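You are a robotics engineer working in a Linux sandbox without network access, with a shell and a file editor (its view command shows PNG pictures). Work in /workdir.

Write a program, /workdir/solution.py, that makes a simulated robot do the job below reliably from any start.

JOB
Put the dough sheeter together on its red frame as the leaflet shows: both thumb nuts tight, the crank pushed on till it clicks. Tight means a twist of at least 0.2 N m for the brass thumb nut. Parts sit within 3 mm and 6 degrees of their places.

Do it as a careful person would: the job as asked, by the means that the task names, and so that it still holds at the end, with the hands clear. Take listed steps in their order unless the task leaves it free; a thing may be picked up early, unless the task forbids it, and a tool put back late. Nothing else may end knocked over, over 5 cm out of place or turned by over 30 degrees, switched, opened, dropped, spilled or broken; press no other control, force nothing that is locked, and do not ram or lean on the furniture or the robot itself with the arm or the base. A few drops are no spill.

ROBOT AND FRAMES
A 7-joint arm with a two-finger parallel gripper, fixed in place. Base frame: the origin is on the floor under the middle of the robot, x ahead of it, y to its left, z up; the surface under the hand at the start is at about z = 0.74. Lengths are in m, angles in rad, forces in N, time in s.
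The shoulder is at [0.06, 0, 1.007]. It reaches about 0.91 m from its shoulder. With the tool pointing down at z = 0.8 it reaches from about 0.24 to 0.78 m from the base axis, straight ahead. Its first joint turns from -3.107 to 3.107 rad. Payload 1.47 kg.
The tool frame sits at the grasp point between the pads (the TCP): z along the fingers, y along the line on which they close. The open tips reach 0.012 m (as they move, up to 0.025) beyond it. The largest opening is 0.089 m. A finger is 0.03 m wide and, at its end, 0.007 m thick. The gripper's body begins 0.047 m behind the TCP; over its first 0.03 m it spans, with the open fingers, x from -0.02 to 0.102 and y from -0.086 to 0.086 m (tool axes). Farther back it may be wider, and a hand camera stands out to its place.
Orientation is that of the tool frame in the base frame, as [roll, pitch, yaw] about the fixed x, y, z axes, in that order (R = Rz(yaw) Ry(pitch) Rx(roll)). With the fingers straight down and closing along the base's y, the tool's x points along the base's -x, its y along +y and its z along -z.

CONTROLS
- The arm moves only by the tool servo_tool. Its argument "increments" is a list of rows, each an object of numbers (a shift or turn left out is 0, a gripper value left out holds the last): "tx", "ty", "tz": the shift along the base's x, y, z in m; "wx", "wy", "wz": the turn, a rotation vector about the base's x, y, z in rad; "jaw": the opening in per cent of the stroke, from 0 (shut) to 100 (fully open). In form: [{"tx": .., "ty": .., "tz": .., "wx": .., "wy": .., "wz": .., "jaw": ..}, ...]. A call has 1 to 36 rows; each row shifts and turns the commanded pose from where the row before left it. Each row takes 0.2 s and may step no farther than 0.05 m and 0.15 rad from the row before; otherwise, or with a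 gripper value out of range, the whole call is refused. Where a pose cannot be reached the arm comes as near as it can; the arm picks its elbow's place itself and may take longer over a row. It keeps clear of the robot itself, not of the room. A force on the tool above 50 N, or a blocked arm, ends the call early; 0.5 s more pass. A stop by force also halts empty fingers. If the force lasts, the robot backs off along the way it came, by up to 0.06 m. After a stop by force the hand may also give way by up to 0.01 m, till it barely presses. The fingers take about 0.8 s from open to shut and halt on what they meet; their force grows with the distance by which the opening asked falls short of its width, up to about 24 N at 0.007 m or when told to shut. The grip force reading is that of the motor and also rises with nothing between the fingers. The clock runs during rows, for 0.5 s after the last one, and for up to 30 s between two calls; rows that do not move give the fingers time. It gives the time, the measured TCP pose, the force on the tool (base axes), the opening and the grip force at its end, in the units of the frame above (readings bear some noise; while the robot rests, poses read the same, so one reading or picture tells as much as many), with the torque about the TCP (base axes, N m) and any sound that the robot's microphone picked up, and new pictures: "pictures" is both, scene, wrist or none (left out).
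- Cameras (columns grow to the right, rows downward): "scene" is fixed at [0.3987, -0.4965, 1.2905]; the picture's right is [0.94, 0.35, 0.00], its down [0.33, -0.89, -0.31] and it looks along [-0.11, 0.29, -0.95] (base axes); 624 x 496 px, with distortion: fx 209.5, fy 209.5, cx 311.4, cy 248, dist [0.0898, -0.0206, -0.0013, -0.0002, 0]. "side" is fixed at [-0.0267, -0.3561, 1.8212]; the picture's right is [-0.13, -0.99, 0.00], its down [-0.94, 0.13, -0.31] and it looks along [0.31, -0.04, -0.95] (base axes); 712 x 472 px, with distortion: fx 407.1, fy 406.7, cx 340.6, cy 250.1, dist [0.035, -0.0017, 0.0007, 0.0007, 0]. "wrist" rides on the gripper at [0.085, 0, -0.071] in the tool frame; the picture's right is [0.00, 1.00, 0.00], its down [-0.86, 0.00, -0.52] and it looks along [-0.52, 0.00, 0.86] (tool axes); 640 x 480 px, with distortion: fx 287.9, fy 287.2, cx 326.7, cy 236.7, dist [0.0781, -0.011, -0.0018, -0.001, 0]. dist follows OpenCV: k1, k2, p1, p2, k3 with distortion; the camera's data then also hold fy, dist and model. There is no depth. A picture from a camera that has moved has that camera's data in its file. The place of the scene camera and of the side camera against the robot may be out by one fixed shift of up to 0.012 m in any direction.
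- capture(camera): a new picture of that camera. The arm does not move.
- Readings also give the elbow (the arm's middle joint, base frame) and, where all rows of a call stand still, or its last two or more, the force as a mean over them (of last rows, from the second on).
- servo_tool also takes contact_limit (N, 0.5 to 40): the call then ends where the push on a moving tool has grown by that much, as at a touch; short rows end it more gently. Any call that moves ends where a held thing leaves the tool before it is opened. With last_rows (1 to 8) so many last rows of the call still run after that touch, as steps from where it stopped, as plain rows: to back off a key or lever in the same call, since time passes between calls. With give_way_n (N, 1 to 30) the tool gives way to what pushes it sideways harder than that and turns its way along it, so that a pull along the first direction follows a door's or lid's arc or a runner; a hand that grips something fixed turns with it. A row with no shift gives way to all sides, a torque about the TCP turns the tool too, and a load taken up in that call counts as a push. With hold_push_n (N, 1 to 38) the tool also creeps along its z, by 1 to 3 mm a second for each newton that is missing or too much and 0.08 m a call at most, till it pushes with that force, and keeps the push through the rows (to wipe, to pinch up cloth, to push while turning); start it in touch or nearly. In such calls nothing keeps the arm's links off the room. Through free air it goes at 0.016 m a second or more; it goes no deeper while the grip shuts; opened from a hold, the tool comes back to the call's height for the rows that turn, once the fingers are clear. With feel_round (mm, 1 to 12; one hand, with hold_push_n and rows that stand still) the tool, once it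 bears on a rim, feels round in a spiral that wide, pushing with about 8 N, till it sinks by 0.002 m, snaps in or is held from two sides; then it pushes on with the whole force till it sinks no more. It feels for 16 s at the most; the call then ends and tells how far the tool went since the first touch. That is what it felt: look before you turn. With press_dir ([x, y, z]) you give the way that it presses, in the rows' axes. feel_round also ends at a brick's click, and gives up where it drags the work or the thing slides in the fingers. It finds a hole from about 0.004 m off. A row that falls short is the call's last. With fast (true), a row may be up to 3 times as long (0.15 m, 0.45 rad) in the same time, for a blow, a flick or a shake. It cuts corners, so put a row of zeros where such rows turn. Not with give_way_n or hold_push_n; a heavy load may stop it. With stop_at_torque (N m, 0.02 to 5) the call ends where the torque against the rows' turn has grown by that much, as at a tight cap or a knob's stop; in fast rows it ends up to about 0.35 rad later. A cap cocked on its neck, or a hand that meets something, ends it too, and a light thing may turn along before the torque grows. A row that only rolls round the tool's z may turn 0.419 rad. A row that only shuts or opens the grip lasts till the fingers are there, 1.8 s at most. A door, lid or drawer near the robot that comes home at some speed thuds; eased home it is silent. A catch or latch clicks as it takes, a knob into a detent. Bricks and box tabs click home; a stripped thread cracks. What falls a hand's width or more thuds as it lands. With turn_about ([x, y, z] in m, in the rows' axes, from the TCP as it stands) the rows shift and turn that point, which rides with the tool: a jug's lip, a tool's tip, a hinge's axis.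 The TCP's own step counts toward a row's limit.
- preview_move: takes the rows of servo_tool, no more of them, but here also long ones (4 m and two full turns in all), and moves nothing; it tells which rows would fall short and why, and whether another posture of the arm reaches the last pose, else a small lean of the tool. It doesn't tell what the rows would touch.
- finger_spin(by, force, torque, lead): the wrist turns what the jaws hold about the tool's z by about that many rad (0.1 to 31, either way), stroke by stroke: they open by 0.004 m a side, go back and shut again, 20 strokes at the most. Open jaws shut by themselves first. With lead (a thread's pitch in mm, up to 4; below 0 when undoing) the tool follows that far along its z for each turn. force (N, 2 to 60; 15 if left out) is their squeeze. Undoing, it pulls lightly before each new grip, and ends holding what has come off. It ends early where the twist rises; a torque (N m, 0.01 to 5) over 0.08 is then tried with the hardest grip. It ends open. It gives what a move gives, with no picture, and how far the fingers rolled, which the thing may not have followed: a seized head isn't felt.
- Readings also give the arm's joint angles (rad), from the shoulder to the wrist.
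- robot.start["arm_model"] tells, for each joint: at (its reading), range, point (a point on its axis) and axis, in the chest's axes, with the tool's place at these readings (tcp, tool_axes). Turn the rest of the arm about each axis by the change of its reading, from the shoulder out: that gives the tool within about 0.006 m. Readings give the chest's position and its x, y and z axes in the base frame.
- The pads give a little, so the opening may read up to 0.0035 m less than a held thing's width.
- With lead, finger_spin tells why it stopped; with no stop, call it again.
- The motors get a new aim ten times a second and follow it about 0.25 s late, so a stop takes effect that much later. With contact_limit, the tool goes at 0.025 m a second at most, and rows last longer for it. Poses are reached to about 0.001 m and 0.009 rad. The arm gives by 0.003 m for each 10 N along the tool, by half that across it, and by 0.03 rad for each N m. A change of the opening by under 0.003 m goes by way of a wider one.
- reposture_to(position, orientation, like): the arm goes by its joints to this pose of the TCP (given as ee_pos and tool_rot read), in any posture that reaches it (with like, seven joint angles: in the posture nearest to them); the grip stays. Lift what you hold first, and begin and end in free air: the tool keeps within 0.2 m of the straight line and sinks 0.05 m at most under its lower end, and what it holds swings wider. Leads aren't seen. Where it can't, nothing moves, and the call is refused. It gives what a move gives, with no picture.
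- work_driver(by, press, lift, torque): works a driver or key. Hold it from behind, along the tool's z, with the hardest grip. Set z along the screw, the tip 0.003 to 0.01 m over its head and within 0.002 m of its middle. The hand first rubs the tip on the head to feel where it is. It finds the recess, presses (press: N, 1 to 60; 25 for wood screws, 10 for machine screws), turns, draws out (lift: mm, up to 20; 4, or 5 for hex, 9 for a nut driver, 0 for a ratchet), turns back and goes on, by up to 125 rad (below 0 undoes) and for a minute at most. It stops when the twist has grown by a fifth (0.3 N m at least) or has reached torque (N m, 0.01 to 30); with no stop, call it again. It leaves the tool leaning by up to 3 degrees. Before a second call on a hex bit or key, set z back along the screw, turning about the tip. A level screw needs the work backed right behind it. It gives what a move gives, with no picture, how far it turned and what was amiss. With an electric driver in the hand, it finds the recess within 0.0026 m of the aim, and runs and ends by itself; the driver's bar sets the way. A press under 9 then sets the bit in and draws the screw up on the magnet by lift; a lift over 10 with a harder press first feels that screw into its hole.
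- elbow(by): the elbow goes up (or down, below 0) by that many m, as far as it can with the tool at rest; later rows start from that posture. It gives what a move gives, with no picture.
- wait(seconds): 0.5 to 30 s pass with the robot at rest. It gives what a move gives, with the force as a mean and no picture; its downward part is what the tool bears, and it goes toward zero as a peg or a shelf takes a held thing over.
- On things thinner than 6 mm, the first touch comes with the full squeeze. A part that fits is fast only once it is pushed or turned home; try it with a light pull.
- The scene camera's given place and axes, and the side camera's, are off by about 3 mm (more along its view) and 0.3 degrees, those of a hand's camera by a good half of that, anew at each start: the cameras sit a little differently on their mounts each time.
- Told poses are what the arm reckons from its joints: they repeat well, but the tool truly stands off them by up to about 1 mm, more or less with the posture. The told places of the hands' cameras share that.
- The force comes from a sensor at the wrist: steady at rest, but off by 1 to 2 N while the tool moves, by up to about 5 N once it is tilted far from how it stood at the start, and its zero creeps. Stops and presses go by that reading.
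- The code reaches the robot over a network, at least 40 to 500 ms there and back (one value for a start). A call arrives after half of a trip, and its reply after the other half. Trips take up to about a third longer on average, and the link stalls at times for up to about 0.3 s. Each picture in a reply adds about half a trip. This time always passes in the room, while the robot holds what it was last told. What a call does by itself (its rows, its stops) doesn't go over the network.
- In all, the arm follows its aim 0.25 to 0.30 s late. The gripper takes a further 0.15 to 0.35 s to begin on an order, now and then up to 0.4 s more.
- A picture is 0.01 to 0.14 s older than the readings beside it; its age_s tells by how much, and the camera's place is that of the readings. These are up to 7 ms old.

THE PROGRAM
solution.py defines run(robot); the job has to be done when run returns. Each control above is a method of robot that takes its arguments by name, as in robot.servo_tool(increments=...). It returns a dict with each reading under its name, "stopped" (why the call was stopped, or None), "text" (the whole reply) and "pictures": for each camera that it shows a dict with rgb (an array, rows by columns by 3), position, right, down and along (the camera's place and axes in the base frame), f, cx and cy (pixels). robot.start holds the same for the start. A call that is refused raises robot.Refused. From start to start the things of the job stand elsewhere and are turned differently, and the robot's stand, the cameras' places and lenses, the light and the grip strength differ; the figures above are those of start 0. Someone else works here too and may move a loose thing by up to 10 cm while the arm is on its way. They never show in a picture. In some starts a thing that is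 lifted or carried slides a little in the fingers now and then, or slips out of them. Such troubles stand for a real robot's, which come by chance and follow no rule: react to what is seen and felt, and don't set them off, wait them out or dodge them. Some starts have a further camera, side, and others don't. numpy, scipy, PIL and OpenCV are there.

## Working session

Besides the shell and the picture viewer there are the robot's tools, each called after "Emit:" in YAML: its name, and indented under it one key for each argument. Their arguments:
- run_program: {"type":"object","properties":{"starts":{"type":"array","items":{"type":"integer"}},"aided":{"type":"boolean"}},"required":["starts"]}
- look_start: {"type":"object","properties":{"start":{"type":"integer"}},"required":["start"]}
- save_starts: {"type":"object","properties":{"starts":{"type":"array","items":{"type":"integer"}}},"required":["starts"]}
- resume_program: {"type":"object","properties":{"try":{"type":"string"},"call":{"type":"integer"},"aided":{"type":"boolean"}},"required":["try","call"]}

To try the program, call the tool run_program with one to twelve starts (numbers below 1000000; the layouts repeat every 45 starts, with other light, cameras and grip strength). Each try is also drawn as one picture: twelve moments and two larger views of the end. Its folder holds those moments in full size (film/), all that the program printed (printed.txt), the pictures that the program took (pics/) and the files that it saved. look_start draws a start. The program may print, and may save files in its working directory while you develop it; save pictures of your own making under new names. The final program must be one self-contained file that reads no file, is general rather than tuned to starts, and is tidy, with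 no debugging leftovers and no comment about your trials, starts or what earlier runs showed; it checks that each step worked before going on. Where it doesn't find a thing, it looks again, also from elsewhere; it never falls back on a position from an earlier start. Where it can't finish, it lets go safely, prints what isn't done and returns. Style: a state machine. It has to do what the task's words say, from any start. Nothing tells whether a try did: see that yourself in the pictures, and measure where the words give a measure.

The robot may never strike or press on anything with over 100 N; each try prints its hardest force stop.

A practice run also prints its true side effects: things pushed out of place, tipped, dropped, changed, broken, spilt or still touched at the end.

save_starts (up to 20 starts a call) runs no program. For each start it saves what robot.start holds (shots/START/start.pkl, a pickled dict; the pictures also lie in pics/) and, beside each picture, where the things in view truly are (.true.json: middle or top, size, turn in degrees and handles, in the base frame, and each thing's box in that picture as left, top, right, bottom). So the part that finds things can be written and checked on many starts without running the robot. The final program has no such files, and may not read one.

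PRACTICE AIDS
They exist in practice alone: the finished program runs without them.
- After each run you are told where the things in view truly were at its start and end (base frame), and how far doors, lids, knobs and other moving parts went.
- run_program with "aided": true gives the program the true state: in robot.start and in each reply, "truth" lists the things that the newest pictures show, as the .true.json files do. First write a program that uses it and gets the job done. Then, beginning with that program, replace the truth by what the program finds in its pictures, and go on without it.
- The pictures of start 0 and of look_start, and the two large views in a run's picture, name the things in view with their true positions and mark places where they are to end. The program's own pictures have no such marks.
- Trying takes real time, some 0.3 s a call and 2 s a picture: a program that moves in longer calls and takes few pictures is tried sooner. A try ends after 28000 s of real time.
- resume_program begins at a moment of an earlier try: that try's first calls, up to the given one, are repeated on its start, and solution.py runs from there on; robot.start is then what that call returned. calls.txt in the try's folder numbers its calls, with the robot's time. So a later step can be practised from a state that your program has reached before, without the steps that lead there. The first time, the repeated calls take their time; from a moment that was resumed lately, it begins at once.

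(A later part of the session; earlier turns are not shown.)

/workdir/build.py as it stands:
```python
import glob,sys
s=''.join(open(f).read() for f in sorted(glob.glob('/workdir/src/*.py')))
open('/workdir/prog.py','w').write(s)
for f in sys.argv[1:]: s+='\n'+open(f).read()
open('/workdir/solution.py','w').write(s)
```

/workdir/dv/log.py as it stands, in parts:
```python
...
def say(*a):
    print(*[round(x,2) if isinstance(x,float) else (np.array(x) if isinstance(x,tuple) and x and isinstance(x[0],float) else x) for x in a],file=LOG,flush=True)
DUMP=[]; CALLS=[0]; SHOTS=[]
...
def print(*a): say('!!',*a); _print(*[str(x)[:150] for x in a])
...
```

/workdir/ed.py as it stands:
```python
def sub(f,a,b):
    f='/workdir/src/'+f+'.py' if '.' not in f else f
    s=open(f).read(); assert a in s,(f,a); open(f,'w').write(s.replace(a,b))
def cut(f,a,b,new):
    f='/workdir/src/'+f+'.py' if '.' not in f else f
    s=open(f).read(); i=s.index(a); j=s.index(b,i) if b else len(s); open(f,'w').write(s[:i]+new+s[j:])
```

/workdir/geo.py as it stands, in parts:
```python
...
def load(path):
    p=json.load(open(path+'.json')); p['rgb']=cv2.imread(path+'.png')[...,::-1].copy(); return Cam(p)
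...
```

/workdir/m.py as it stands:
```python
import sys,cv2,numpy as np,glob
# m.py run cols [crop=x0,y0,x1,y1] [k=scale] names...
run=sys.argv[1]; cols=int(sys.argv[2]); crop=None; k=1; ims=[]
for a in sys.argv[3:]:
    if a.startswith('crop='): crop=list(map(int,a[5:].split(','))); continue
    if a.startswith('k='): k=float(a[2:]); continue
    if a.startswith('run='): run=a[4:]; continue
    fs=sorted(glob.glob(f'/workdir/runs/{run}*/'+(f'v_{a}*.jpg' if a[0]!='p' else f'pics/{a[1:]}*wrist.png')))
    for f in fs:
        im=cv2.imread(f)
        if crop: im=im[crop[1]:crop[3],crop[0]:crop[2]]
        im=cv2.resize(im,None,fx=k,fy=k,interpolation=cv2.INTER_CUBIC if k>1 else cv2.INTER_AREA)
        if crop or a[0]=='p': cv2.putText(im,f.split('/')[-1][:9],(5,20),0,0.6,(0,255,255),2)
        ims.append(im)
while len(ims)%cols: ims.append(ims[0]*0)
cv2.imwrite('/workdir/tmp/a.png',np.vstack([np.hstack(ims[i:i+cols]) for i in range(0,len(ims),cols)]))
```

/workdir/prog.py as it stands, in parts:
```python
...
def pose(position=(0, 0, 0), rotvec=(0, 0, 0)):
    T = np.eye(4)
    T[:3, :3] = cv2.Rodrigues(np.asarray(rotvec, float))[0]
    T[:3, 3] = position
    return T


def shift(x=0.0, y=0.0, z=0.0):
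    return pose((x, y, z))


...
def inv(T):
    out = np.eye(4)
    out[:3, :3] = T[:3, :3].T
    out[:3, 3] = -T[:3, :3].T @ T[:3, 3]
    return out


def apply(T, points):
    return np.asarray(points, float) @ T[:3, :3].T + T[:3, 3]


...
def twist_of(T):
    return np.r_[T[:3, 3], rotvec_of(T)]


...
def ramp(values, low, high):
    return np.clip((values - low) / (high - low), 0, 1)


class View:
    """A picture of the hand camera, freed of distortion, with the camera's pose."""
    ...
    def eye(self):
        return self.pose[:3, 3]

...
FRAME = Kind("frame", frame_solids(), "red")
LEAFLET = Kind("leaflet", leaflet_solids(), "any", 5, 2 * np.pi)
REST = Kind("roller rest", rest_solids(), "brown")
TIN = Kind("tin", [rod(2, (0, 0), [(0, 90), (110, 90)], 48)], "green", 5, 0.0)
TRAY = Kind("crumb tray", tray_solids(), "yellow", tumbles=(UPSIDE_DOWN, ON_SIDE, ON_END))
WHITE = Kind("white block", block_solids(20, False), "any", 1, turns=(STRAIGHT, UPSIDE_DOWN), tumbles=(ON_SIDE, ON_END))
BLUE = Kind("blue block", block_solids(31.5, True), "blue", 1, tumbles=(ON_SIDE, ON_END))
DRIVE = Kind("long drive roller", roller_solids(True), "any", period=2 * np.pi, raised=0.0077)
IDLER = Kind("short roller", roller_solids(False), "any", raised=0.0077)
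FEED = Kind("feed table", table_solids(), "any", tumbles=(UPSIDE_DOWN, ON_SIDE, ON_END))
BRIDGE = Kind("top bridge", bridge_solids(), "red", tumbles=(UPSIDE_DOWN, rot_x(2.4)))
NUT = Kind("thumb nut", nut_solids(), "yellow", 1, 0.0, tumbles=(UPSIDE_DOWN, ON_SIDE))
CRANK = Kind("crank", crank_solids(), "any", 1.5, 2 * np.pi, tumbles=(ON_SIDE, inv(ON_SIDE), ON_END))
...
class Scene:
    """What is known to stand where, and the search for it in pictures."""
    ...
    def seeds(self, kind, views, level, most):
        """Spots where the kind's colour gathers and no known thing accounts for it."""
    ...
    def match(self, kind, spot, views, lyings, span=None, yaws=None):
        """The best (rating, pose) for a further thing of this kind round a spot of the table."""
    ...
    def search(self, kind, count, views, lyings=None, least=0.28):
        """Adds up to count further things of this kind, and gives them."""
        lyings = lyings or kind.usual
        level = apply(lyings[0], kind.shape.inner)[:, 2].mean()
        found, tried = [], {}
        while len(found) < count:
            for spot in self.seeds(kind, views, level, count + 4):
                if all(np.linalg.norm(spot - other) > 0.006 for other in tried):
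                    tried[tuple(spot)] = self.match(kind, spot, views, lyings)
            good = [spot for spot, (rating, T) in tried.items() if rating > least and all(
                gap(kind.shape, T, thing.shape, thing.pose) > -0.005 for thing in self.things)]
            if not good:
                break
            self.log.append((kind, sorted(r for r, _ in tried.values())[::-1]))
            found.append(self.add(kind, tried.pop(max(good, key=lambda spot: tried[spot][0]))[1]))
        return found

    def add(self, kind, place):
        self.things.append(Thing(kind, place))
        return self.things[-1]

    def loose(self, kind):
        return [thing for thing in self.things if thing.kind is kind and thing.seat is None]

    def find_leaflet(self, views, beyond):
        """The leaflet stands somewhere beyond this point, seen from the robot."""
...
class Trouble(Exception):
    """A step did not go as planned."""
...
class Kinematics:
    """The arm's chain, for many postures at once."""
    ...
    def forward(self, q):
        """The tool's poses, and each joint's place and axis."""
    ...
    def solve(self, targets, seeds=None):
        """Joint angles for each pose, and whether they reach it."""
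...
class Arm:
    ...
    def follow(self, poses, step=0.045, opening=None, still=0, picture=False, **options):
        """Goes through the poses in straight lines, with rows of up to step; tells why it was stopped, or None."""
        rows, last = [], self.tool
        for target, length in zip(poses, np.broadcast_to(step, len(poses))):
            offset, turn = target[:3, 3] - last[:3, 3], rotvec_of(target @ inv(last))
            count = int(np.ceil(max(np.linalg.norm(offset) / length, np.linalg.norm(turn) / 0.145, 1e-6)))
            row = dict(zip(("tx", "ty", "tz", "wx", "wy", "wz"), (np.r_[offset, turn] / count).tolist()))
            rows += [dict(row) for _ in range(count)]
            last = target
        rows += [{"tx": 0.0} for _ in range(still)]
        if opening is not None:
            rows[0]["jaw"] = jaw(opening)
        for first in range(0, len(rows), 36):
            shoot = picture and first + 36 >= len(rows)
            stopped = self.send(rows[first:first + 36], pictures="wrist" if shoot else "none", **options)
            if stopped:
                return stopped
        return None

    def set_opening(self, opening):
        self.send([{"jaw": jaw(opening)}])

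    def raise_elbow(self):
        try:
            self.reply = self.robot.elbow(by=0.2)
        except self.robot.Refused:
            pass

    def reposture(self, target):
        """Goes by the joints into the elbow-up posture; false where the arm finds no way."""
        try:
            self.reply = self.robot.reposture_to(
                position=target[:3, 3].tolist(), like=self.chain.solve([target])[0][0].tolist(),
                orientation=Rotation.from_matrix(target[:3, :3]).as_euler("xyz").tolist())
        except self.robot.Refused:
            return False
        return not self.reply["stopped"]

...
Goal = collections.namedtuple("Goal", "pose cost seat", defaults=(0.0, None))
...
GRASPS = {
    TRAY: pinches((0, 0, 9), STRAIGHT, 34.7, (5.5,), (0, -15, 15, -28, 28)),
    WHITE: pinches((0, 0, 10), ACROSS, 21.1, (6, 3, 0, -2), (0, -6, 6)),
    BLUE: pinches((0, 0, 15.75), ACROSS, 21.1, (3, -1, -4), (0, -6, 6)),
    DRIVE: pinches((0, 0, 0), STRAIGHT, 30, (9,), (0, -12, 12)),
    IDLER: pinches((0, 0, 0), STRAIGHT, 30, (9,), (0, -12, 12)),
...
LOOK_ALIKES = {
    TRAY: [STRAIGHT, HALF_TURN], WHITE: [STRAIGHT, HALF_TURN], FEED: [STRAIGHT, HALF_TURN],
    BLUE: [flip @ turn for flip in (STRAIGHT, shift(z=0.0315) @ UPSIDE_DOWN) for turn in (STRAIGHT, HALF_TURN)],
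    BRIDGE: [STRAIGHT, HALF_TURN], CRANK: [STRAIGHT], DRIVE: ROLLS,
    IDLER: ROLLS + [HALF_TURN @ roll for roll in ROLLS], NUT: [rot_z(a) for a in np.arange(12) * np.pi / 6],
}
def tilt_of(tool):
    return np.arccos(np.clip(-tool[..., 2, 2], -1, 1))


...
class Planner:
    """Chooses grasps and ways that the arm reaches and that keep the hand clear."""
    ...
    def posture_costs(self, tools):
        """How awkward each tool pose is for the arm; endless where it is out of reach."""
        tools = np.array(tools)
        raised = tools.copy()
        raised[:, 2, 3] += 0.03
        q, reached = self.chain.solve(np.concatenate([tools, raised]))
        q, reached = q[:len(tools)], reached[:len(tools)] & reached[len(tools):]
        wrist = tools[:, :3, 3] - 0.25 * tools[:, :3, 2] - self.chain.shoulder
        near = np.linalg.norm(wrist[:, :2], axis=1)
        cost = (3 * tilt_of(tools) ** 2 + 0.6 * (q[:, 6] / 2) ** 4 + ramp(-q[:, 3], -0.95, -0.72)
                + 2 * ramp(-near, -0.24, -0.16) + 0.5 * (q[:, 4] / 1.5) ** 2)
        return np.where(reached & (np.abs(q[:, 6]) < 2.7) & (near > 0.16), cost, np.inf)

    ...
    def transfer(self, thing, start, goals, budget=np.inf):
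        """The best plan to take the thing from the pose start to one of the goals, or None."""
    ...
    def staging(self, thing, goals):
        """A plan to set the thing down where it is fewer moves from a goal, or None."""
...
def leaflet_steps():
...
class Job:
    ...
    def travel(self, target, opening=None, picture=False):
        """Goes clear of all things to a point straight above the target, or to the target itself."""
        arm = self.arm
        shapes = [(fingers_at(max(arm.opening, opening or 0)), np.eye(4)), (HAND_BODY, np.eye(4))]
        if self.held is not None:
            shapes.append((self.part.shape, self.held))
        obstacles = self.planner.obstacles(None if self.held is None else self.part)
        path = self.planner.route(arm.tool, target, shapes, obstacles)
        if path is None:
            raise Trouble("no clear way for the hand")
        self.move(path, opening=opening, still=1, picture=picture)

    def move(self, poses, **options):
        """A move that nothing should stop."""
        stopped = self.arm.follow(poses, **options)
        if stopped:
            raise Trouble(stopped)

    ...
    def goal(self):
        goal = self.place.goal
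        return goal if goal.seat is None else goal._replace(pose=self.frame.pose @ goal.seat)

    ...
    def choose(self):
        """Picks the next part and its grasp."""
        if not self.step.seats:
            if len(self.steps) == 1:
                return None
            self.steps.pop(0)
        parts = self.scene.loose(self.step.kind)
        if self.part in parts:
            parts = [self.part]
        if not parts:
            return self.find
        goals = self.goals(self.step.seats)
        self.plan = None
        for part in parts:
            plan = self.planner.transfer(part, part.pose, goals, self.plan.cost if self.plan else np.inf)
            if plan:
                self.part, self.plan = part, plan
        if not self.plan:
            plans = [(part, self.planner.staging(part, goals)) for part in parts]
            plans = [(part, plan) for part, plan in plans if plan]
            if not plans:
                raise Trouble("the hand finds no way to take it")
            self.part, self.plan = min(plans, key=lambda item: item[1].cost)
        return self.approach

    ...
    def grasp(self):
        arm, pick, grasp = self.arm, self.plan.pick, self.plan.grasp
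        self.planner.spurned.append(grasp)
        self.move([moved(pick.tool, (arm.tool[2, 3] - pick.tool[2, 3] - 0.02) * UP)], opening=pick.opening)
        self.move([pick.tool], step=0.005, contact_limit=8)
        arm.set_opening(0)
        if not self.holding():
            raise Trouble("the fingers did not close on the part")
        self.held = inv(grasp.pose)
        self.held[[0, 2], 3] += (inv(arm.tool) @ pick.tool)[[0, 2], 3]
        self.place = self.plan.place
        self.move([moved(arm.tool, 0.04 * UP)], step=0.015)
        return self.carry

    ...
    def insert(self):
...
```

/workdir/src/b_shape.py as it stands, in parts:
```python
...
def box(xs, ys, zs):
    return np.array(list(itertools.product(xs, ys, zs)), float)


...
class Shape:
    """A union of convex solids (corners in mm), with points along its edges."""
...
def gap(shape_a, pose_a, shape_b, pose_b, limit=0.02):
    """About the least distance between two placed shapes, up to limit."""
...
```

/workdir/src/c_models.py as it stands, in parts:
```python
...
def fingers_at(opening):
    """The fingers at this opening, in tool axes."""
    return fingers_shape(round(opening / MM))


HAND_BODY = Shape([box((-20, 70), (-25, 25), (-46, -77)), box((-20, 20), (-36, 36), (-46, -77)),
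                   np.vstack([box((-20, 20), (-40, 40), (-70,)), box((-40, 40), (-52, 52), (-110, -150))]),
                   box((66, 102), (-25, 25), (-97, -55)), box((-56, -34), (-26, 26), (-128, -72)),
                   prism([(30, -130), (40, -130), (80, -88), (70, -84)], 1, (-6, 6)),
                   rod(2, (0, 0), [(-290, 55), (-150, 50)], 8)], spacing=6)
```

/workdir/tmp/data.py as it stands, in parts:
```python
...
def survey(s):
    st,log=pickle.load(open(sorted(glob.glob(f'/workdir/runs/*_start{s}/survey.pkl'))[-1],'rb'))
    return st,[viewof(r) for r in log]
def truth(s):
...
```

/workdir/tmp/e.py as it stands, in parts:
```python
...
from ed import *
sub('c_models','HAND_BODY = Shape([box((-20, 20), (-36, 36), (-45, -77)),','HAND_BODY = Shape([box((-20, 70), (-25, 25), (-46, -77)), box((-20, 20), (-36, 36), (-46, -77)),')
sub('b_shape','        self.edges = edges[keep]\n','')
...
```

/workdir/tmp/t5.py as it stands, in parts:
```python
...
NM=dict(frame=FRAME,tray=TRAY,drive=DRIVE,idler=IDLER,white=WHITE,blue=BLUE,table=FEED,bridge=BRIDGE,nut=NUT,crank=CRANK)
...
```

```bash
cd /workdir && sed -i 's/^    print(\*\[round/    _print(*[round/' dv/log.py && python3 build.py dv/log.py && cat > lg.py <<'E'
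# lg.py RUN [from-pattern] [n lines] : compact log
import sys,glob,re
f=sorted(glob.glob(f'/workdir/runs/{sys.argv[1]}*/log.txt'))
mode=sys.argv[2] if len(sys.argv)>2 else ''
for p in f:
    L=open(p).read().split('\n'); print('#####',p.split('/')[-2])
    L=[re.sub(r'\s+',' ',l).replace('[ ','[').replace('; the commanded pose is now the measured one','').replace('contact_limit','cl').replace("'",'') for l in L]
    if mode in('','s'):
        out=[];cur=''
        for l in L:
            if l.startswith('== choose') : out.append(cur); cur=''
            elif l.startswith('== approach'): cur+=' '+l[12:].split(' cpu')[0]+':'
            elif l.startswith(' plan') and 'plan' not in cur: cur+=' plan'+re.sub(r'grasp |pick |place |open \d+ |tilt ',lambda m:{'g':'g','p':'p','o':'','t':'/'}[m.group(0)[0]],l[5:]).replace(' /','/')
            elif l.startswith(' look'): cur+=' L'+l.split()[1]
            elif l.startswith(' held'): cur+=' H'+l.split()[1]
            elif l.startswith((' lower',' felt',' spun')): cur+=' '+l.split()[0]+str([round(float(x),1) for x in re.findall(r'-?\d+\.?\d*',l)][:3]).replace(' ','')
            elif l.startswith(' check'): cur+=' C'+str([round(float(x),1 if i else 2) for i,x in enumerate(re.findall(r'-?\d+\.?\d*',l)) if i not in(1,2)]).replace(' ','')
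            elif l.startswith(('!!','cam',' sides','== find','== recover','== set_down','== finish','== give')) or 'Error' in l or 'File' in l: cur+=' '+l[:160]
            elif 'heard' in l: cur+=' '+l.split()[0]+re.search(r'heard: [^|]*',l).group(0)
            if 'passed its limit' in l: cur+=' '+l.split()[0]+'FORCESTOP'
        print('\n'.join(out+[cur]))
    else:
        a,b=map(int,mode.split('-')); on=False
        for l in L:
            m=re.match(r' #(\d+) ',l)
            if m: on=a<=int(m.group(1))<=b
            if on: print(re.sub(r'q357 \S+ \S+ \S+ el \S+','',l)[:420] if len(sys.argv)<4 else l[:420])
E
```

```text
(no output)
```

Emit:
run_program:
  starts: [2]

```text
start 2: the program ran to its end; ended at 38 s after 11 calls; force stops 0; side effects: none; picture: runs/011_start2/film.png
truly, at the start (base frame, m): sheeter frame middle [0.487, -0.024, 0.81], turned -84.0 degrees; crumb tray middle [0.308, -0.214, 0.749], turned 150.0 degrees; long drive roller middle [0.523, 0.228, 0.763], turned -31.0 degrees; short roller middle [0.59, 0.2, 0.763], turned -31.0 degrees; white bearing block middle [0.638, -0.232, 0.75], turned -102.0 degrees; white bearing block middle [0.48, -0.289, 0.75], turned -93.0 degrees; blue gap block middle [0.31, -0.086, 0.756], turned -166.0 degrees; feed table middle [0.355, 0.203, 0.781], turned -75.0 degrees; white bearing block middle [0.482, -0.197, 0.75], turned -66.0 degrees; white bearing block middle [0.482, -0.414, 0.75], turned -101.0 degrees; blue gap block middle [0.288, -0.456, 0.756], turned -32.0 degrees; feed table middle [0.505, 0.447, 0.781], turned -37.0 degrees; top bridge middle [0.655, -0.344, 0.755], turned 170.0 degrees; brass thumb nut middle [0.697, -0.233, 0.748], turned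 -1.0 degrees; brass thumb nut middle [0.399, -0.182, 0.748], turned -21.0 degrees; crank middle [0.632, 0.023, 0.771], turned 67.0 degrees
truly, at the end (base frame, m): sheeter frame middle [0.487, -0.024, 0.81], turned -84.0 degrees; crumb tray middle [0.308, -0.214, 0.749], turned 150.0 degrees; long drive roller middle [0.523, 0.228, 0.763], turned -31.0 degrees; short roller middle [0.59, 0.2, 0.763], turned -31.0 degrees; white bearing block middle [0.638, -0.232, 0.75], turned -102.0 degrees; white bearing block middle [0.48, -0.289, 0.75], turned -93.0 degrees; blue gap block middle [0.31, -0.086, 0.756], turned -166.0 degrees; feed table middle [0.355, 0.203, 0.781], turned -75.0 degrees; white bearing block middle [0.482, -0.197, 0.75], turned -66.0 degrees; white bearing block middle [0.482, -0.414, 0.75], turned -101.0 degrees; blue gap block middle [0.288, -0.456, 0.756], turned -32.0 degrees; feed table middle [0.505, 0.447, 0.781], turned -37.0 degrees; top bridge middle [0.655, -0.344, 0.755], turned 170.0 degrees; brass thumb nut middle [0.697, -0.233, 0.748], turned -1.0 degrees; brass thumb nut middle [0.399, -0.182, 0.748], turned -21.0 degrees; crank middle [0.632, 0.023, 0.771], turned 67.0 degrees
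crumb tray, choose: the hand finds no way to take it
left: [('crumb tray', 1), ('white block', 2)]
```

```bash
cd /workdir && python3 lg.py 011
```

```text
##### 011_start2
 cam [0.27 -0.72 2.18 -2.72 4.09 1.38] frame45 leafl52 topbr63 crumb62 blueb53 blueb47 thumb71 thumb70 short45 short47 longd18 rolle33 feedt62 feedt32 white58 wh
  sides [1.58 1.53]
 !! crumb tray, choose: the hand finds no way to take it == recover crumb tray cpu130 !! left: [(crumb tray, 1), (white block, 2)]
```

```bash
cd /workdir && grep cam runs/011_start2/log.txt; cat > tmp/t7.py <<'E'
from data import *
import time
from t5 import NM
for s in map(int,sys.argv[1:]):
    st,vs=survey(s); sc=Scene(vs); tr=truth(s)
    for k,T in tr: sc.add(NM[k],T)
    fr=sc.things[0]; sc.find_leaflet(vs,fr.middle)
    pl=Planner(Kinematics(st),sc); line=f'{s}:'
    for step in leaflet_steps():
        while step.seats:
            t0=time.time(); goals=[Goal(fr.pose@seat@turn,0.,seat@turn) for seat in step.seats for turn in LOOK_ALIKES[step.kind]]
            ps=[(pl.transfer(t,t.pose,goals),t) for t in sc.loose(step.kind)]; ok=[p for p in ps if p[0]]
            if ok:
                p,t=min(ok,key=lambda a:a[0].cost); G=p.place.goal.seat; seat=min(step.seats,key=lambda q:np.linalg.norm((q-G)[:2,3]))
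                line+=f' | {step.kind.name[-6:]} {p.grasp.cost:.1f} {p.pick.cost:.1f}/{np.degrees(tilt_of(p.pick.tool)):.0f} {p.place.cost:.1f}/{np.degrees(tilt_of(p.place.tool)):.0f} {time.time()-t0:.0f}s'
            else:
                seat=step.seats[0]; t=[t for t in sc.loose(step.kind) if step.kind is not WHITE or t.pose[2,2]*seat[2,2]>0][0]
                p=pl.staging(t,goals)
                line+=f' | {step.kind.name[-6:]} NONE {p and round(p.cost,1)} {time.time()-t0:.0f}s'
            t.seat=seat; t.pose=fr.pose@seat; step.seats=[q for q in step.seats if q is not seat]
    print(line,flush=True)
E
cd tmp; OMP_NUM_THREADS=1 timeout 500 python3 t7.py 2; cd ..; python3 m.py 011 3 k=0.66 003 004 005 006 007 008
```

```text
cam [ 0.27 -0.72  2.18 -2.72  4.09  1.38] frame45 leafl52 topbr63 crumb62 blueb53 blueb47 thumb71 thumb70 short45 short47 longd18 rolle33 feedt62 feedt32 white58 white51 white49 white48
2: | b tray NONE None 73s |  block 0.4 0.0/0 1.1/0 6s |  block 1.0 1.9/30 2.1/30 4s | roller 0.2 0.0/0 1.1/12 1s |  block 0.6 0.0/0 0.0/0 5s |  block 0.6 0.0/0 0.0/0 2s | roller 0.0 0.0/0 0.1/0 1s |  block 0.6 0.0/0 1.9/0 5s |  block 0.6 0.0/0 1.9/0 2s |  table 0.0 0.7/0 1.1/0 1s |  table 0.0 0.7/0 1.2/0 0s | bridge 0.0 0.2/0 0.1/0 0s | mb nut 0.0 0.0/0 0.0/0 0s | mb nut 0.0 0.0/0 0.0/0 0s | crank NONE 5.4 2s
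```

View /workdir/tmp/a.png

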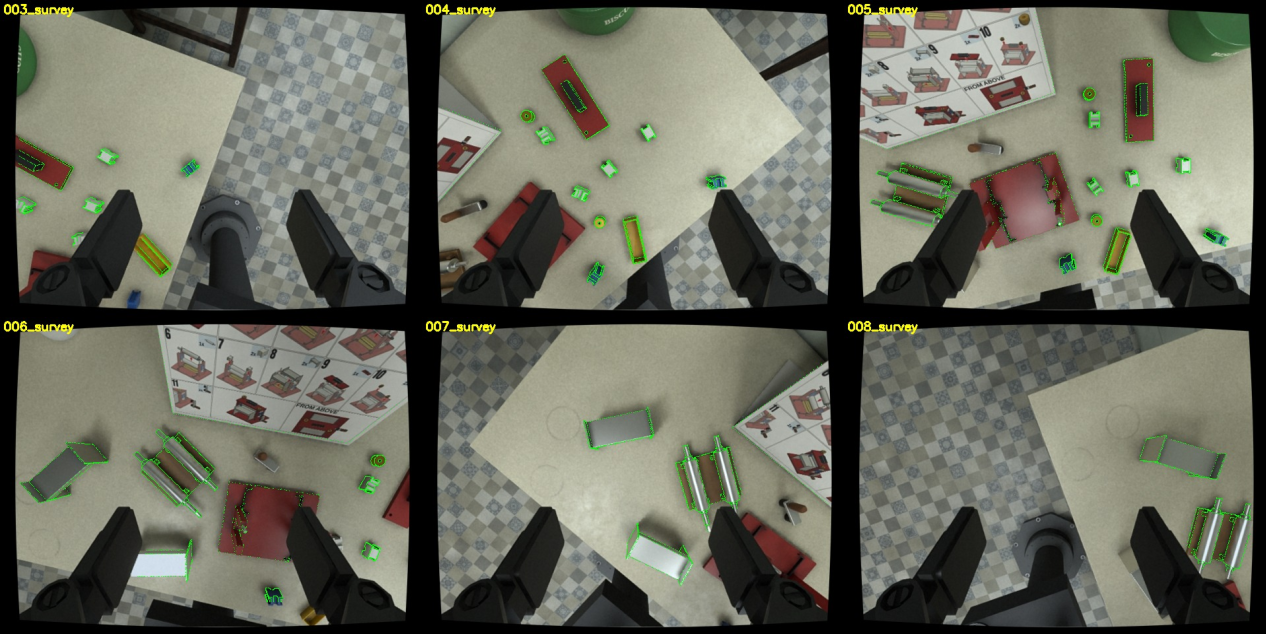

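```bash
cd /workdir && cat >> tmp/data.py <<'E'
np.set_printoptions(precision=2,suppress=True,linewidth=200)
KINDS={k.name:k for k in (FRAME,LEAFLET,REST,TIN,TRAY,WHITE,BLUE,DRIVE,IDLER,FEED,BRIDGE,NUT,CRANK)}
def dump(run):
    D=pickle.load(open(glob.glob(f'/workdir/runs/{run}*/dump.pkl')[0],'rb'))
    err=[d['err'] for d in D if 'err' in d]; err=err[0] if err else np.eye(4)
    for d in D: d['view']=View(d['pic'],err,d['tool'],d['opening'])
    return D
def scene_at(D,i):
    sc=Scene([d['view'] for d in D[:6]])
    for n,p,s,_ in D[i]['things']: sc.add(KINDS[n],p).seat=s
    return sc
def chain(run):
    return Kinematics(pickle.load(open('/workdir/shots/2/start.pkl','rb')))
E
cd tmp && cat > q.py <<'E'
from data import *
D=dump('011'); sc=scene_at(D,8); vs=[d['view'] for d in D[:9]]
pl=Planner(chain(0),sc); fr=sc.things[0]; tray=sc.loose(TRAY)[0]
G=fr.pose@shift(z=0.0118)
for g in GRASPS[TRAY]:
    tool=G@g.pose
    if tilt_of(tool)<0.8 and g.cost>1 and g.pose[0,3]>0.01:
        print(g.pose[:3,3]*1000,g.pose[:3,0],round(gap(HAND_BODY,tool,fr.shape,fr.pose)*1000,1),round(gap(fingers_at(0.04),tool,fr.shape,fr.pose)*1000,1),[round(gap(Shape([s*1000],6),tool,fr.shape,fr.pose)*1000) for s in HAND_BODY.solids])
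lv=apply(CRANK.usual[0],CRANK.shape.inner)[:,2].mean()
for sp in sc.seeds(CRANK,vs,lv,8): print(sp*1000,sc.match(CRANK,sp,vs,CRANK.usual)[0])
print(sc.match(CRANK,np.array([.632,.023]),vs,CRANK.usual))
E
OMP_NUM_THREADS=1 python3 q.py
```

```text
[15.97  0.   23.34] [0.77 0.   0.64] -24.1 -1.8 [18, 18, -24, 15, -11, 20, 7]
[18.64  0.   25.21] [0.87 0.   0.5 ] -10.8 -0.7 [13, 20, -8, -2, -11, 20, 11]
[21.6   0.   26.59] [0.94 0.   0.34] -4.8 0.6 [2, 20, 18, -5, 2, 15, 20]
[24.75  0.   27.43] [0.98 0.   0.17] -9.8 2.3 [-10, 20, 20, -8, 20, 14, 20]
[28.    0.   27.72] [1. 0. 0.] -12.4 4.1 [-12, 20, 13, 8, 20, 12, 20]
[31.25  0.   27.43] [ 0.98  0.   -0.17] -12.4 2.3 [-12, 9, -9, 17, 20, 14, 20]
[34.4   0.   26.59] [ 0.94  0.   -0.34] -29.5 -5.2 [-12, -5, -30, 20, 20, 20, 20]
[37.36  0.   25.21] [ 0.87  0.   -0.5 ] -26.4 -15.5 [-12, -14, -26, 20, 17, 20, 20]
[40.03  0.   23.34] [ 0.77  0.   -0.64] -13.8 -16.5 [-12, -14, -14, 20, -4, 20, 20]
[15.97  0.   23.34] [-0.77 -0.   -0.64] -24.1 -1.8 [-9, 18, -24, -6, 20, 7, 7]
[18.64  0.   25.21] [-0.87 -0.   -0.5 ] -12.4 -0.7 [-5, 20, -8, -12, 20, 7, 11]
[21.6   0.   26.59] [-0.94 -0.   -0.34] -12.4 0.6 [4, 20, 18, -12, 20, 7, 20]
[24.75  0.   27.43] [-0.98 -0.   -0.17] -12.4 2.3 [15, 20, 20, -12, 6, 7, 20]
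[28.    0.   27.72] [-1. -0.  0.] -5.1 4.1 [20, 20, 13, 0, -5, 20, 20]
[31.25  0.   27.43] [-0.98 -0.    0.17] -9.1 2.3 [9, 9, -9, 13, -7, 20, 20]
[34.4   0.   26.59] [-0.94 -0.    0.34] -29.5 -5.2 [-5, -5, -30, 20, 5, 20, 20]
[37.36  0.   25.21] [-0.87 -0.    0.5 ] -26.4 -15.5 [-12, -14, -26, 20, 13, 20, 20]
[40.03  0.   23.34] [-0.77 -0.    0.64] -13.8 -16.5 [-12, -14, -14, 20, 19, 14, 20]
[ 736. -561.] 0.26591710907435706
[ 775. -462.] 0.10593809187412263
[640.  39.] 0.5028873898889478
[907. 243.] 0.0008840281327509954
[ 907. -237.] 0.05759688042929307
[409. 192.] 0.015813737656130936
[784. 525.] 0.10834153625604295
[ 901. -153.] 0.0
(np.float64(0.49646263940006613), array([[ 0.37, -0.93,  0.  ,  0.62],
       [ 0.93,  0.37, -0.  ,  0.01],
       [ 0.  ,  0.  ,  1.  ,  0.74],
       [ 0.  ,  0.  ,  0.  ,  1.  ]]))
```

```bash
cd /workdir && python3 - <<'E'
import sys; sys.path.insert(0,'/workdir')
from ed import *
sub('c_models','box((-20, 70), (-25, 25), (-46, -77)), box((-20, 20), (-36, 36), (-46, -77)),','box((-20, 32), (-36, 36), (-46, -77)), box((32, 70), (-5, 5), (-46, -77)),')
cut('e_scene','        found, tried = [], {}','    def add(','''        found, tried, spare = [], {}, 3
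        while len(found) < count:
            for spot in self.seeds(kind, views, level, count + spare):
                if all(np.linalg.norm(spot - other) > 0.006 for other in tried):
                    tried[tuple(spot)] = self.match(kind, spot, views, lyings)
            good = {spot: rating for spot, (rating, T) in tried.items() if rating > least and all(
                gap(kind.shape, T, thing.shape, thing.pose) > -0.005 for thing in self.things)}
            if spare < 10 and max(good.values(), default=0) < 0.4:
                spare = 10
            elif good:
                self.log.append((kind, sorted(good.values())[::-1]))
                found.append(self.add(kind, tried.pop(max(good, key=good.get))[1]))
            else:
                break
        return found

''')
E
python3 build.py dv/log.py; cd tmp; OMP_NUM_THREADS=1 timeout 500 python3 t7.py 2
```

```text
2: | b tray 1.3 0.0/0 0.9/0 1s |  block 0.4 0.0/0 1.1/0 7s |  block 1.0 1.9/30 2.1/30 5s | roller 0.2 0.0/0 1.1/12 1s |  block 0.6 0.0/0 0.0/0 6s |  block 0.6 0.0/0 0.0/0 2s | roller 0.0 0.0/0 0.1/0 1s |  block 0.6 0.0/0 1.9/0 6s |  block 0.6 0.0/0 1.9/0 2s |  table 0.0 0.7/0 1.1/0 1s |  table 0.0 0.7/0 1.2/0 0s | bridge 0.0 0.2/0 0.1/0 0s | mb nut 0.0 0.0/0 0.0/0 0s | mb nut 0.0 0.0/0 0.0/0 0s | crank NONE 5.4 3s
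```

Emit:
run_program:
  starts: [2]

```text
start 2: the program ran to its end; ended at 205 s after 46 calls; force stops 0; side effects: sheeter high is still touched; picture: runs/012_start2/film.png
truly, at the start (base frame, m): sheeter frame middle [0.487, -0.024, 0.81], turned -84.0 degrees; crumb tray middle [0.308, -0.214, 0.749], turned 150.0 degrees; long drive roller middle [0.523, 0.228, 0.763], turned -31.0 degrees; short roller middle [0.59, 0.2, 0.763], turned -31.0 degrees; white bearing block middle [0.638, -0.232, 0.75], turned -102.0 degrees; white bearing block middle [0.48, -0.289, 0.75], turned -93.0 degrees; blue gap block middle [0.31, -0.086, 0.756], turned -166.0 degrees; feed table middle [0.355, 0.203, 0.781], turned -75.0 degrees; white bearing block middle [0.482, -0.197, 0.75], turned -66.0 degrees; white bearing block middle [0.482, -0.414, 0.75], turned -101.0 degrees; blue gap block middle [0.288, -0.456, 0.756], turned -32.0 degrees; feed table middle [0.505, 0.447, 0.781], turned -37.0 degrees; top bridge middle [0.655, -0.344, 0.755], turned 170.0 degrees; brass thumb nut middle [0.697, -0.233, 0.748], turned -1.0 degrees; brass thumb nut middle [0.399, -0.182, 0.748], turned -21.0 degrees; crank middle [0.632, 0.023, 0.771], turned 67.0 degrees
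truly, at the end (base frame, m): sheeter frame middle [0.487, -0.024, 0.81], turned -84.0 degrees; crumb tray middle [0.486, -0.025, 0.761], turned 96.0 degrees; long drive roller middle [0.523, 0.228, 0.763], turned -31.0 degrees; short roller middle [0.59, 0.2, 0.763], turned -31.0 degrees; white bearing block middle [0.495, -0.104, 0.794], turned -84.0 degrees; white bearing block middle [0.364, -0.332, 0.765], turned -134.0 degrees; blue gap block middle [0.31, -0.086, 0.756], turned -166.0 degrees; feed table middle [0.355, 0.203, 0.781], turned -75.0 degrees; white bearing block middle [0.482, -0.197, 0.75], turned -66.0 degrees; white bearing block middle [0.482, -0.414, 0.75], turned -101.0 degrees; blue gap block middle [0.288, -0.456, 0.756], turned -32.0 degrees; feed table middle [0.505, 0.447, 0.781], turned -37.0 degrees; top bridge middle [0.655, -0.344, 0.755], turned 170.0 degrees; brass thumb nut middle [0.697, -0.233, 0.748], turned -1.0 degrees; brass thumb nut middle [0.399, -0.182, 0.748], turned -21.0 degrees; crank middle [0.632, 0.023, 0.771], turned 67.0 degrees
white block, set_down: it did not reach the table
left: [('white block', 1), ('long drive roller', 1)]
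```

```bash
cd /workdir && python3 lg.py 012
```

```text
##### 012_start2
 cam [0.35 -0.57 2.14 -2.44 4.05 1.07] frame46 leafl52 topbr62 crumb62 blueb51 blueb48 thumb71 thumb69 short48 short45 longd14 rolle33 feedt62 feedt34 crank52 wh
  sides [1.58 1.53]
 plan 2.1 g1.3 p0.0/0 p0.9/0 crumb tray: L0.51 H0.47 H0.46 lower[-0.8,0.5,-0.2] C[0.61,1.1,-0.0,1.4,35.0,-17.5,4.8]
 plan 1.5 g0.4 p0.0/0 p1.1/0 white block: L0.56 H0.52 H0.55 lower[0.3,0.0,0.3] C[0.41,0.2,0.2,0.3,-1.5,-1.6,-1.4]
 plan 12.6 g0.3 p1.1/30 p11.3/60 white block: L0.49 == set_down white block cpu114 H0.59 !! white block, set_down: it did not reach the table == recover white block cpu115 !! left: [(white block, 1), (long drive roller, 1)]
```

```bash
cd /workdir && python3 lg.py 012 36-46 x; python3 m.py 012 2 044 046
```

```text
##### 012_start2
 #36 t146.4 servo1 [500.4 -102.9 816.3] F [-0.2 0.1 0.6] M [-0.03 -0.02 0. ] w34.7 q357 [1.07 -0.52 0.06] el 1.27 
 #37 t149.1 servo9 [500.3 -102.6 924.6] F [-0.1 0.3 0.4] M [-0.03 -0.03 0. ] w34.7 q357 [1.61 -0.13 -0.22] el 1.3 PIC 
== check white block cpu59
 frame 0.58 [-0.01 0.02 0.15 0.72 0.49 -0.84]
 check [0.41 0.45 46.27] [0.23 0.22 0.35 -1.46 -1.57 -1.43]
== choose white block cpu59
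 plan 12.6 grasp 0.3 pick 1.1 tilt 30 open 37 place 11.3 tilt 60
== approach white block cpu114
 #38 t181.8 servo8 [490.4 -288.5 820.6] F [-0.3 0.4 0.7] M [-0.07 -0.1 0.04] w36.9 q357 [0.7 -0.64 -0.11] el 1.17 
 #39 t183.1 servo2 [490.6 -288.4 821.1] F [-0.3 0.5 0.3] M [-0.08 -0.06 0.05] w36.9 q357 [0.7 -0.64 -0.11] el 1.17 PIC 
 look 0.49 [-0.1 0.79 0. -0.02 -0.01 -6.49]
 plan 12.7 grasp 0.3 pick 1.2 tilt 30 open 37 place 11.3 tilt 60
== grasp white block cpu114
 #40 t185.2 servo1 [491.5 -288.6 801.4] F [-0.5 0.5 0.8] M [-0.07 -0.14 0.06] w36.9 q357 [0.72 -0.68 -0.1 ] el 1.16 
 #41 t187.5 servo7 {cl: 8} [490.2 -288.3 769.1] F [-0.2 0.4 0.7] M [-0.07 -0.08 0.05] w36.9 q357 [0.7 -0.7 -0.08] el 1.15 
 #42 t189.2 servo1 [490.1 -288.4 769.3] F [-0.4 1. 1.2] M [-0.12 -0.11 0.08] w21.1 q357 [0.7 -0.7 -0.08] el 1.15 
 #43 t190.7 servo3 [490.2 -289.2 809. ] F [-0.4 0.4 0.4] M [-0.08 -0.09 0.05] w21.1 q357 [0.71 -0.66 -0.1 ] el 1.17 
== carry white block cpu114
 #44 t195.6 servo17 [350.1 -314.9 896.5] F [0.2 0.7 0.4] M [0. 0.11 -0.11] w21.1 q357 [1.98 -2.84 2.36] el 1.27 PIC 
== set_down white block cpu114
 held 0.59 [-0.26 -0.35 -0.13 0.65 -5.37 -0.76]
 #45 t204.0 servo36 {cl: 3} [349.9 -318.1 774.5] F [0.4 0.3 0.3] M [0.02 0.11 -0.08] w21.1 q357 [0.94 -3.06 0.97] el 0.89 
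!! white block, set_down: it did not reach the table
== recover white block cpu115
 #46 t205.1 servo1 [349.9 -318.1 774.5] F [0.3 0.3 0.4] M [0.03 0.1 -0.07] w21.1 q357 [0.94 -3.06 0.97] el 0.89 PIC 
!! left: [(white block, 1), (long drive roller, 1)]
```

View /workdir/runs/012_start2/film.png

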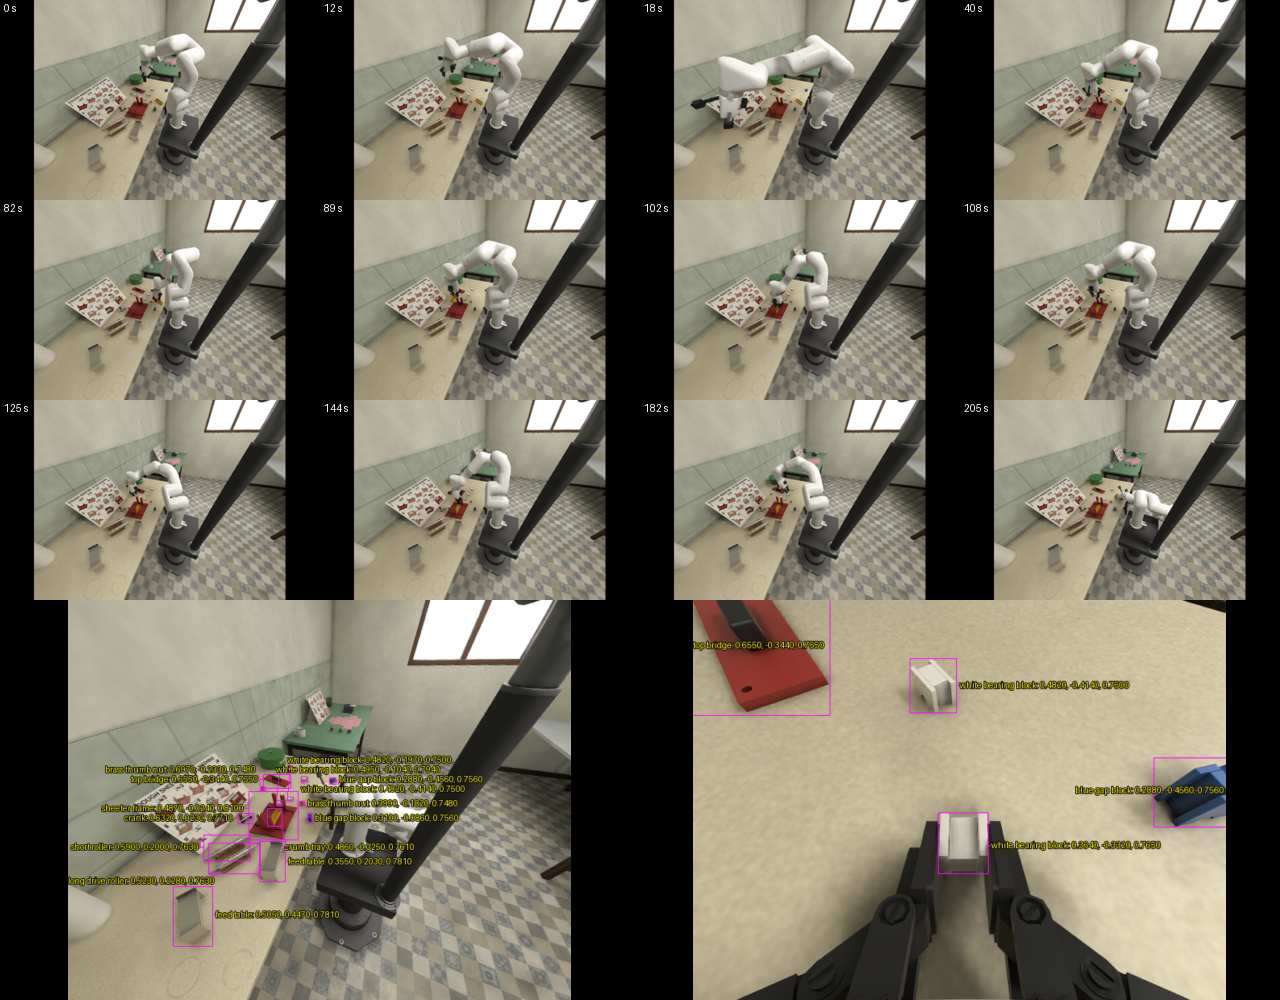

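```bash
cd /workdir && python3 - <<'E'
import sys; sys.path.insert(0,'/workdir')
from ed import *
sub('c_models','box((-20, 32), (-36, 36), (-46, -77)), box((32, 70), (-5, 5), (-46, -77)),','box((-20, 30), (-36, 36), (-46, -77)),')
sub('g_plan','(6, 3, 0, -2), (0, -6, 6))','(6, 3, 0, -2), (0, -6, 6, -15, 15))')
sub('g_plan','''                + 2 * ramp(-near, -0.24, -0.16) + 0.5 * (q[:, 4] / 1.5) ** 2)
        return np.where(reached & (np.abs(q[:, 6]) < 2.7) & (near > 0.16), cost, np.inf)''','''                + 2 * ramp(-near, -0.24, -0.16) + 0.5 * (q[:, 4] / 1.5) ** 2 + 2 * ramp(-q[:, 5], -0.7, -0.35))
        return np.where(reached & (np.abs(q[:, 6]) < 2.7) & (near > 0.16) & (q[:, 5] > 0.35), cost, np.inf)''')
cut('f_arm','    def raise_elbow(','    def reposture(','''    def raise_elbow(self):
        """Brings the elbow back up where it has sagged sideways."""
        elbows = self.chain.forward(np.array([self.chain.solve([self.tool])[0][0], self.joints]))[1][:, 3]
        if np.linalg.norm(elbows[0] - elbows[1]) > 0.05:
            try:
                self.reply = self.robot.elbow(by=0.3)
            except self.robot.Refused:
                pass

''')
sub('h_job','''        self.move(path, opening=opening, still=1, picture=picture)
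''','''        self.move(path, opening=opening, still=1, picture=picture)
        arm.raise_elbow()
''')
sub('h_job','''        if stopped:
            raise Trouble(stopped)
''','''        if stopped:
            raise Trouble(stopped)
        miss = twist_of(inv(poses[-1]) @ self.arm.tool)
        if np.linalg.norm(miss[:3]) > 0.008 or np.linalg.norm(miss[3:]) > 0.06:
            raise Trouble("the arm fell short")
''')
sub('h_job','''            parts = [self.part]
        if not parts:''','''            parts = [self.part]
        parts = [part for part in parts if part.pose[2, 2] * self.step.seats[0][2, 2] > 0] or parts
        if not parts:''')
E
python3 build.py dv/log.py; cd tmp; OMP_NUM_THREADS=1 timeout 500 python3 t7.py 2 0
```

```text
2: | b tray 1.3 1.6/0 1.7/0 1s |  block 1.0 0.0/0 0.7/0 7s |  block 0.7 0.9/0 1.7/0 5s | roller 0.0 0.4/16 1.6/10 1s |  block 0.4 0.1/10 0.2/10 5s |  block 0.7 0.6/10 0.2/10 3s | roller 0.0 0.0/0 0.1/0 1s |  block 1.3 0.4/20 0.7/20 5s |  block 1.3 0.4/20 0.7/20 1s |  table 0.0 0.7/0 1.1/0 1s |  table 0.0 0.9/0 1.1/0 0s | bridge 0.0 0.2/0 0.1/0 0s | mb nut 0.0 0.0/0 0.0/0 0s | mb nut 0.0 1.4/0 0.0/0 0s | crank NONE 5.6 2s
0: | b tray 1.3 1.3/0 0.7/0 1s |  block 0.4 0.0/0 1.1/0 9s |  block 0.7 0.0/0 1.3/0 3s | roller 0.0 0.3/10 1.2/10 1s |  block 0.4 0.1/10 0.2/10 4s |  block 0.6 1.1/10 0.2/10 2s | roller 0.0 0.0/0 0.1/0 1s |  block 1.3 0.4/20 0.7/20 6s |  block 1.3 0.4/20 0.7/20 2s |  table 0.0 0.8/0 1.1/0 1s |  table 0.0 0.9/0 1.1/0 0s | bridge 0.2 1.7/10 0.3/10 0s | mb nut 0.0 0.6/0 0.0/0 0s | mb nut 0.0 1.2/0 0.0/0 0s | crank 0.0 2.4/40 2.5/50 0s
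```

Emit:
run_program:
  starts: [2,0]

```text
start 2: the program ran to its end; ended at 288 s after 75 calls; force stops 0; side effects: none; picture: runs/013_start2/film.png
truly, at the start (base frame, m): sheeter frame middle [0.487, -0.024, 0.81], turned -84.0 degrees; crumb tray middle [0.308, -0.214, 0.749], turned 150.0 degrees; long drive roller middle [0.523, 0.228, 0.763], turned -31.0 degrees; short roller middle [0.59, 0.2, 0.763], turned -31.0 degrees; white bearing block middle [0.638, -0.232, 0.75], turned -102.0 degrees; white bearing block middle [0.48, -0.289, 0.75], turned -93.0 degrees; blue gap block middle [0.31, -0.086, 0.756], turned -166.0 degrees; feed table middle [0.355, 0.203, 0.781], turned -75.0 degrees; white bearing block middle [0.482, -0.197, 0.75], turned -66.0 degrees; white bearing block middle [0.482, -0.414, 0.75], turned -101.0 degrees; blue gap block middle [0.288, -0.456, 0.756], turned -32.0 degrees; feed table middle [0.505, 0.447, 0.781], turned -37.0 degrees; top bridge middle [0.655, -0.344, 0.755], turned 170.0 degrees; brass thumb nut middle [0.697, -0.233, 0.748], turned -1.0 degrees; brass thumb nut middle [0.399, -0.182, 0.748], turned -21.0 degrees; crank middle [0.632, 0.023, 0.771], turned 67.0 degrees
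truly, at the end (base frame, m): sheeter frame middle [0.487, -0.024, 0.81], turned -84.0 degrees; crumb tray middle [0.487, -0.025, 0.761], turned 96.0 degrees; long drive roller middle [0.525, 0.229, 0.763], turned 149.0 degrees; short roller middle [0.591, 0.199, 0.763], turned 148.0 degrees; white bearing block middle [0.494, -0.104, 0.794], turned -85.0 degrees; white bearing block middle [0.479, 0.055, 0.794], turned 96.0 degrees; blue gap block middle [0.31, -0.086, 0.756], turned -166.0 degrees; feed table middle [0.355, 0.203, 0.781], turned -75.0 degrees; white bearing block middle [0.482, -0.197, 0.75], turned -66.0 degrees; white bearing block middle [0.482, -0.414, 0.75], turned -101.0 degrees; blue gap block middle [0.288, -0.456, 0.756], turned -32.0 degrees; feed table middle [0.505, 0.447, 0.781], turned -37.0 degrees; top bridge middle [0.655, -0.344, 0.755], turned 170.0 degrees; brass thumb nut middle [0.697, -0.233, 0.748], turned -1.0 degrees; brass thumb nut middle [0.399, -0.182, 0.748], turned -21.0 degrees; crank middle [0.632, 0.023, 0.771], turned 67.0 degrees
long drive roller, carry: stopped in row 1: the held thing left the tool; the commanded pose is now the measured one
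left: [('long drive roller', 1), ('blue block', 2)]

start 0: the program ran to its end; ended at 165 s after 45 calls; force stops 0; side effects: none; picture: runs/013_start0/film.png
truly, at the start (base frame, m): sheeter frame middle [0.467, -0.375, 0.81], turned -147.0 degrees; crumb tray middle [0.275, -0.341, 0.749], turned 60.0 degrees; long drive roller middle [0.671, -0.132, 0.763], turned -59.0 degrees; short roller middle [0.718, -0.188, 0.763], turned -59.0 degrees; white bearing block middle [0.388, -0.583, 0.75], turned 32.0 degrees; white bearing block middle [0.279, -0.518, 0.75], turned -100.0 degrees; blue gap block middle [0.247, -0.202, 0.756], turned 46.0 degrees; feed table middle [0.374, -0.157, 0.781], turned 170.0 degrees; white bearing block middle [0.026, -0.66, 0.75], turned 41.0 degrees; white bearing block middle [0.048, -0.552, 0.75], turned -166.0 degrees; blue gap block middle [-0.017, -0.471, 0.756], turned 35.0 degrees; feed table middle [0.572, 0.006, 0.781], turned -25.0 degrees; top bridge middle [0.242, -0.724, 0.755], turned -122.0 degrees; brass thumb nut middle [0.23, -0.469, 0.748], turned -41.0 degrees; brass thumb nut middle [0.2, -0.398, 0.748], turned -47.0 degrees; crank middle [0.128, -0.631, 0.771], turned -21.0 degrees
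truly, at the end (base frame, m): sheeter frame middle [0.467, -0.375, 0.81], turned -147.0 degrees; crumb tray middle [0.468, -0.374, 0.761], turned -146.0 degrees; long drive roller middle [0.671, -0.132, 0.763], turned -59.0 degrees; short roller middle [0.718, -0.188, 0.763], turned -59.0 degrees; white bearing block middle [0.441, -0.591, 0.75], turned 29.0 degrees; white bearing block middle [0.279, -0.518, 0.75], turned -100.0 degrees; blue gap block middle [0.247, -0.202, 0.756], turned 46.0 degrees; feed table middle [0.374, -0.157, 0.781], turned 170.0 degrees; white bearing block middle [0.401, -0.42, 0.794], turned 34.0 degrees; white bearing block middle [0.048, -0.552, 0.75], turned -166.0 degrees; blue gap block middle [-0.017, -0.471, 0.756], turned 35.0 degrees; feed table middle [0.572, 0.006, 0.781], turned -25.0 degrees; top bridge middle [0.242, -0.724, 0.755], turned -122.0 degrees; brass thumb nut middle [0.23, -0.469, 0.748], turned -41.0 degrees; brass thumb nut middle [0.2, -0.398, 0.748], turned -47.0 degrees; crank middle [0.128, -0.631, 0.771], turned -21.0 degrees
white block, grasp: the fingers did not close on the part
left: [('white block', 1), ('long drive roller', 1)]
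```

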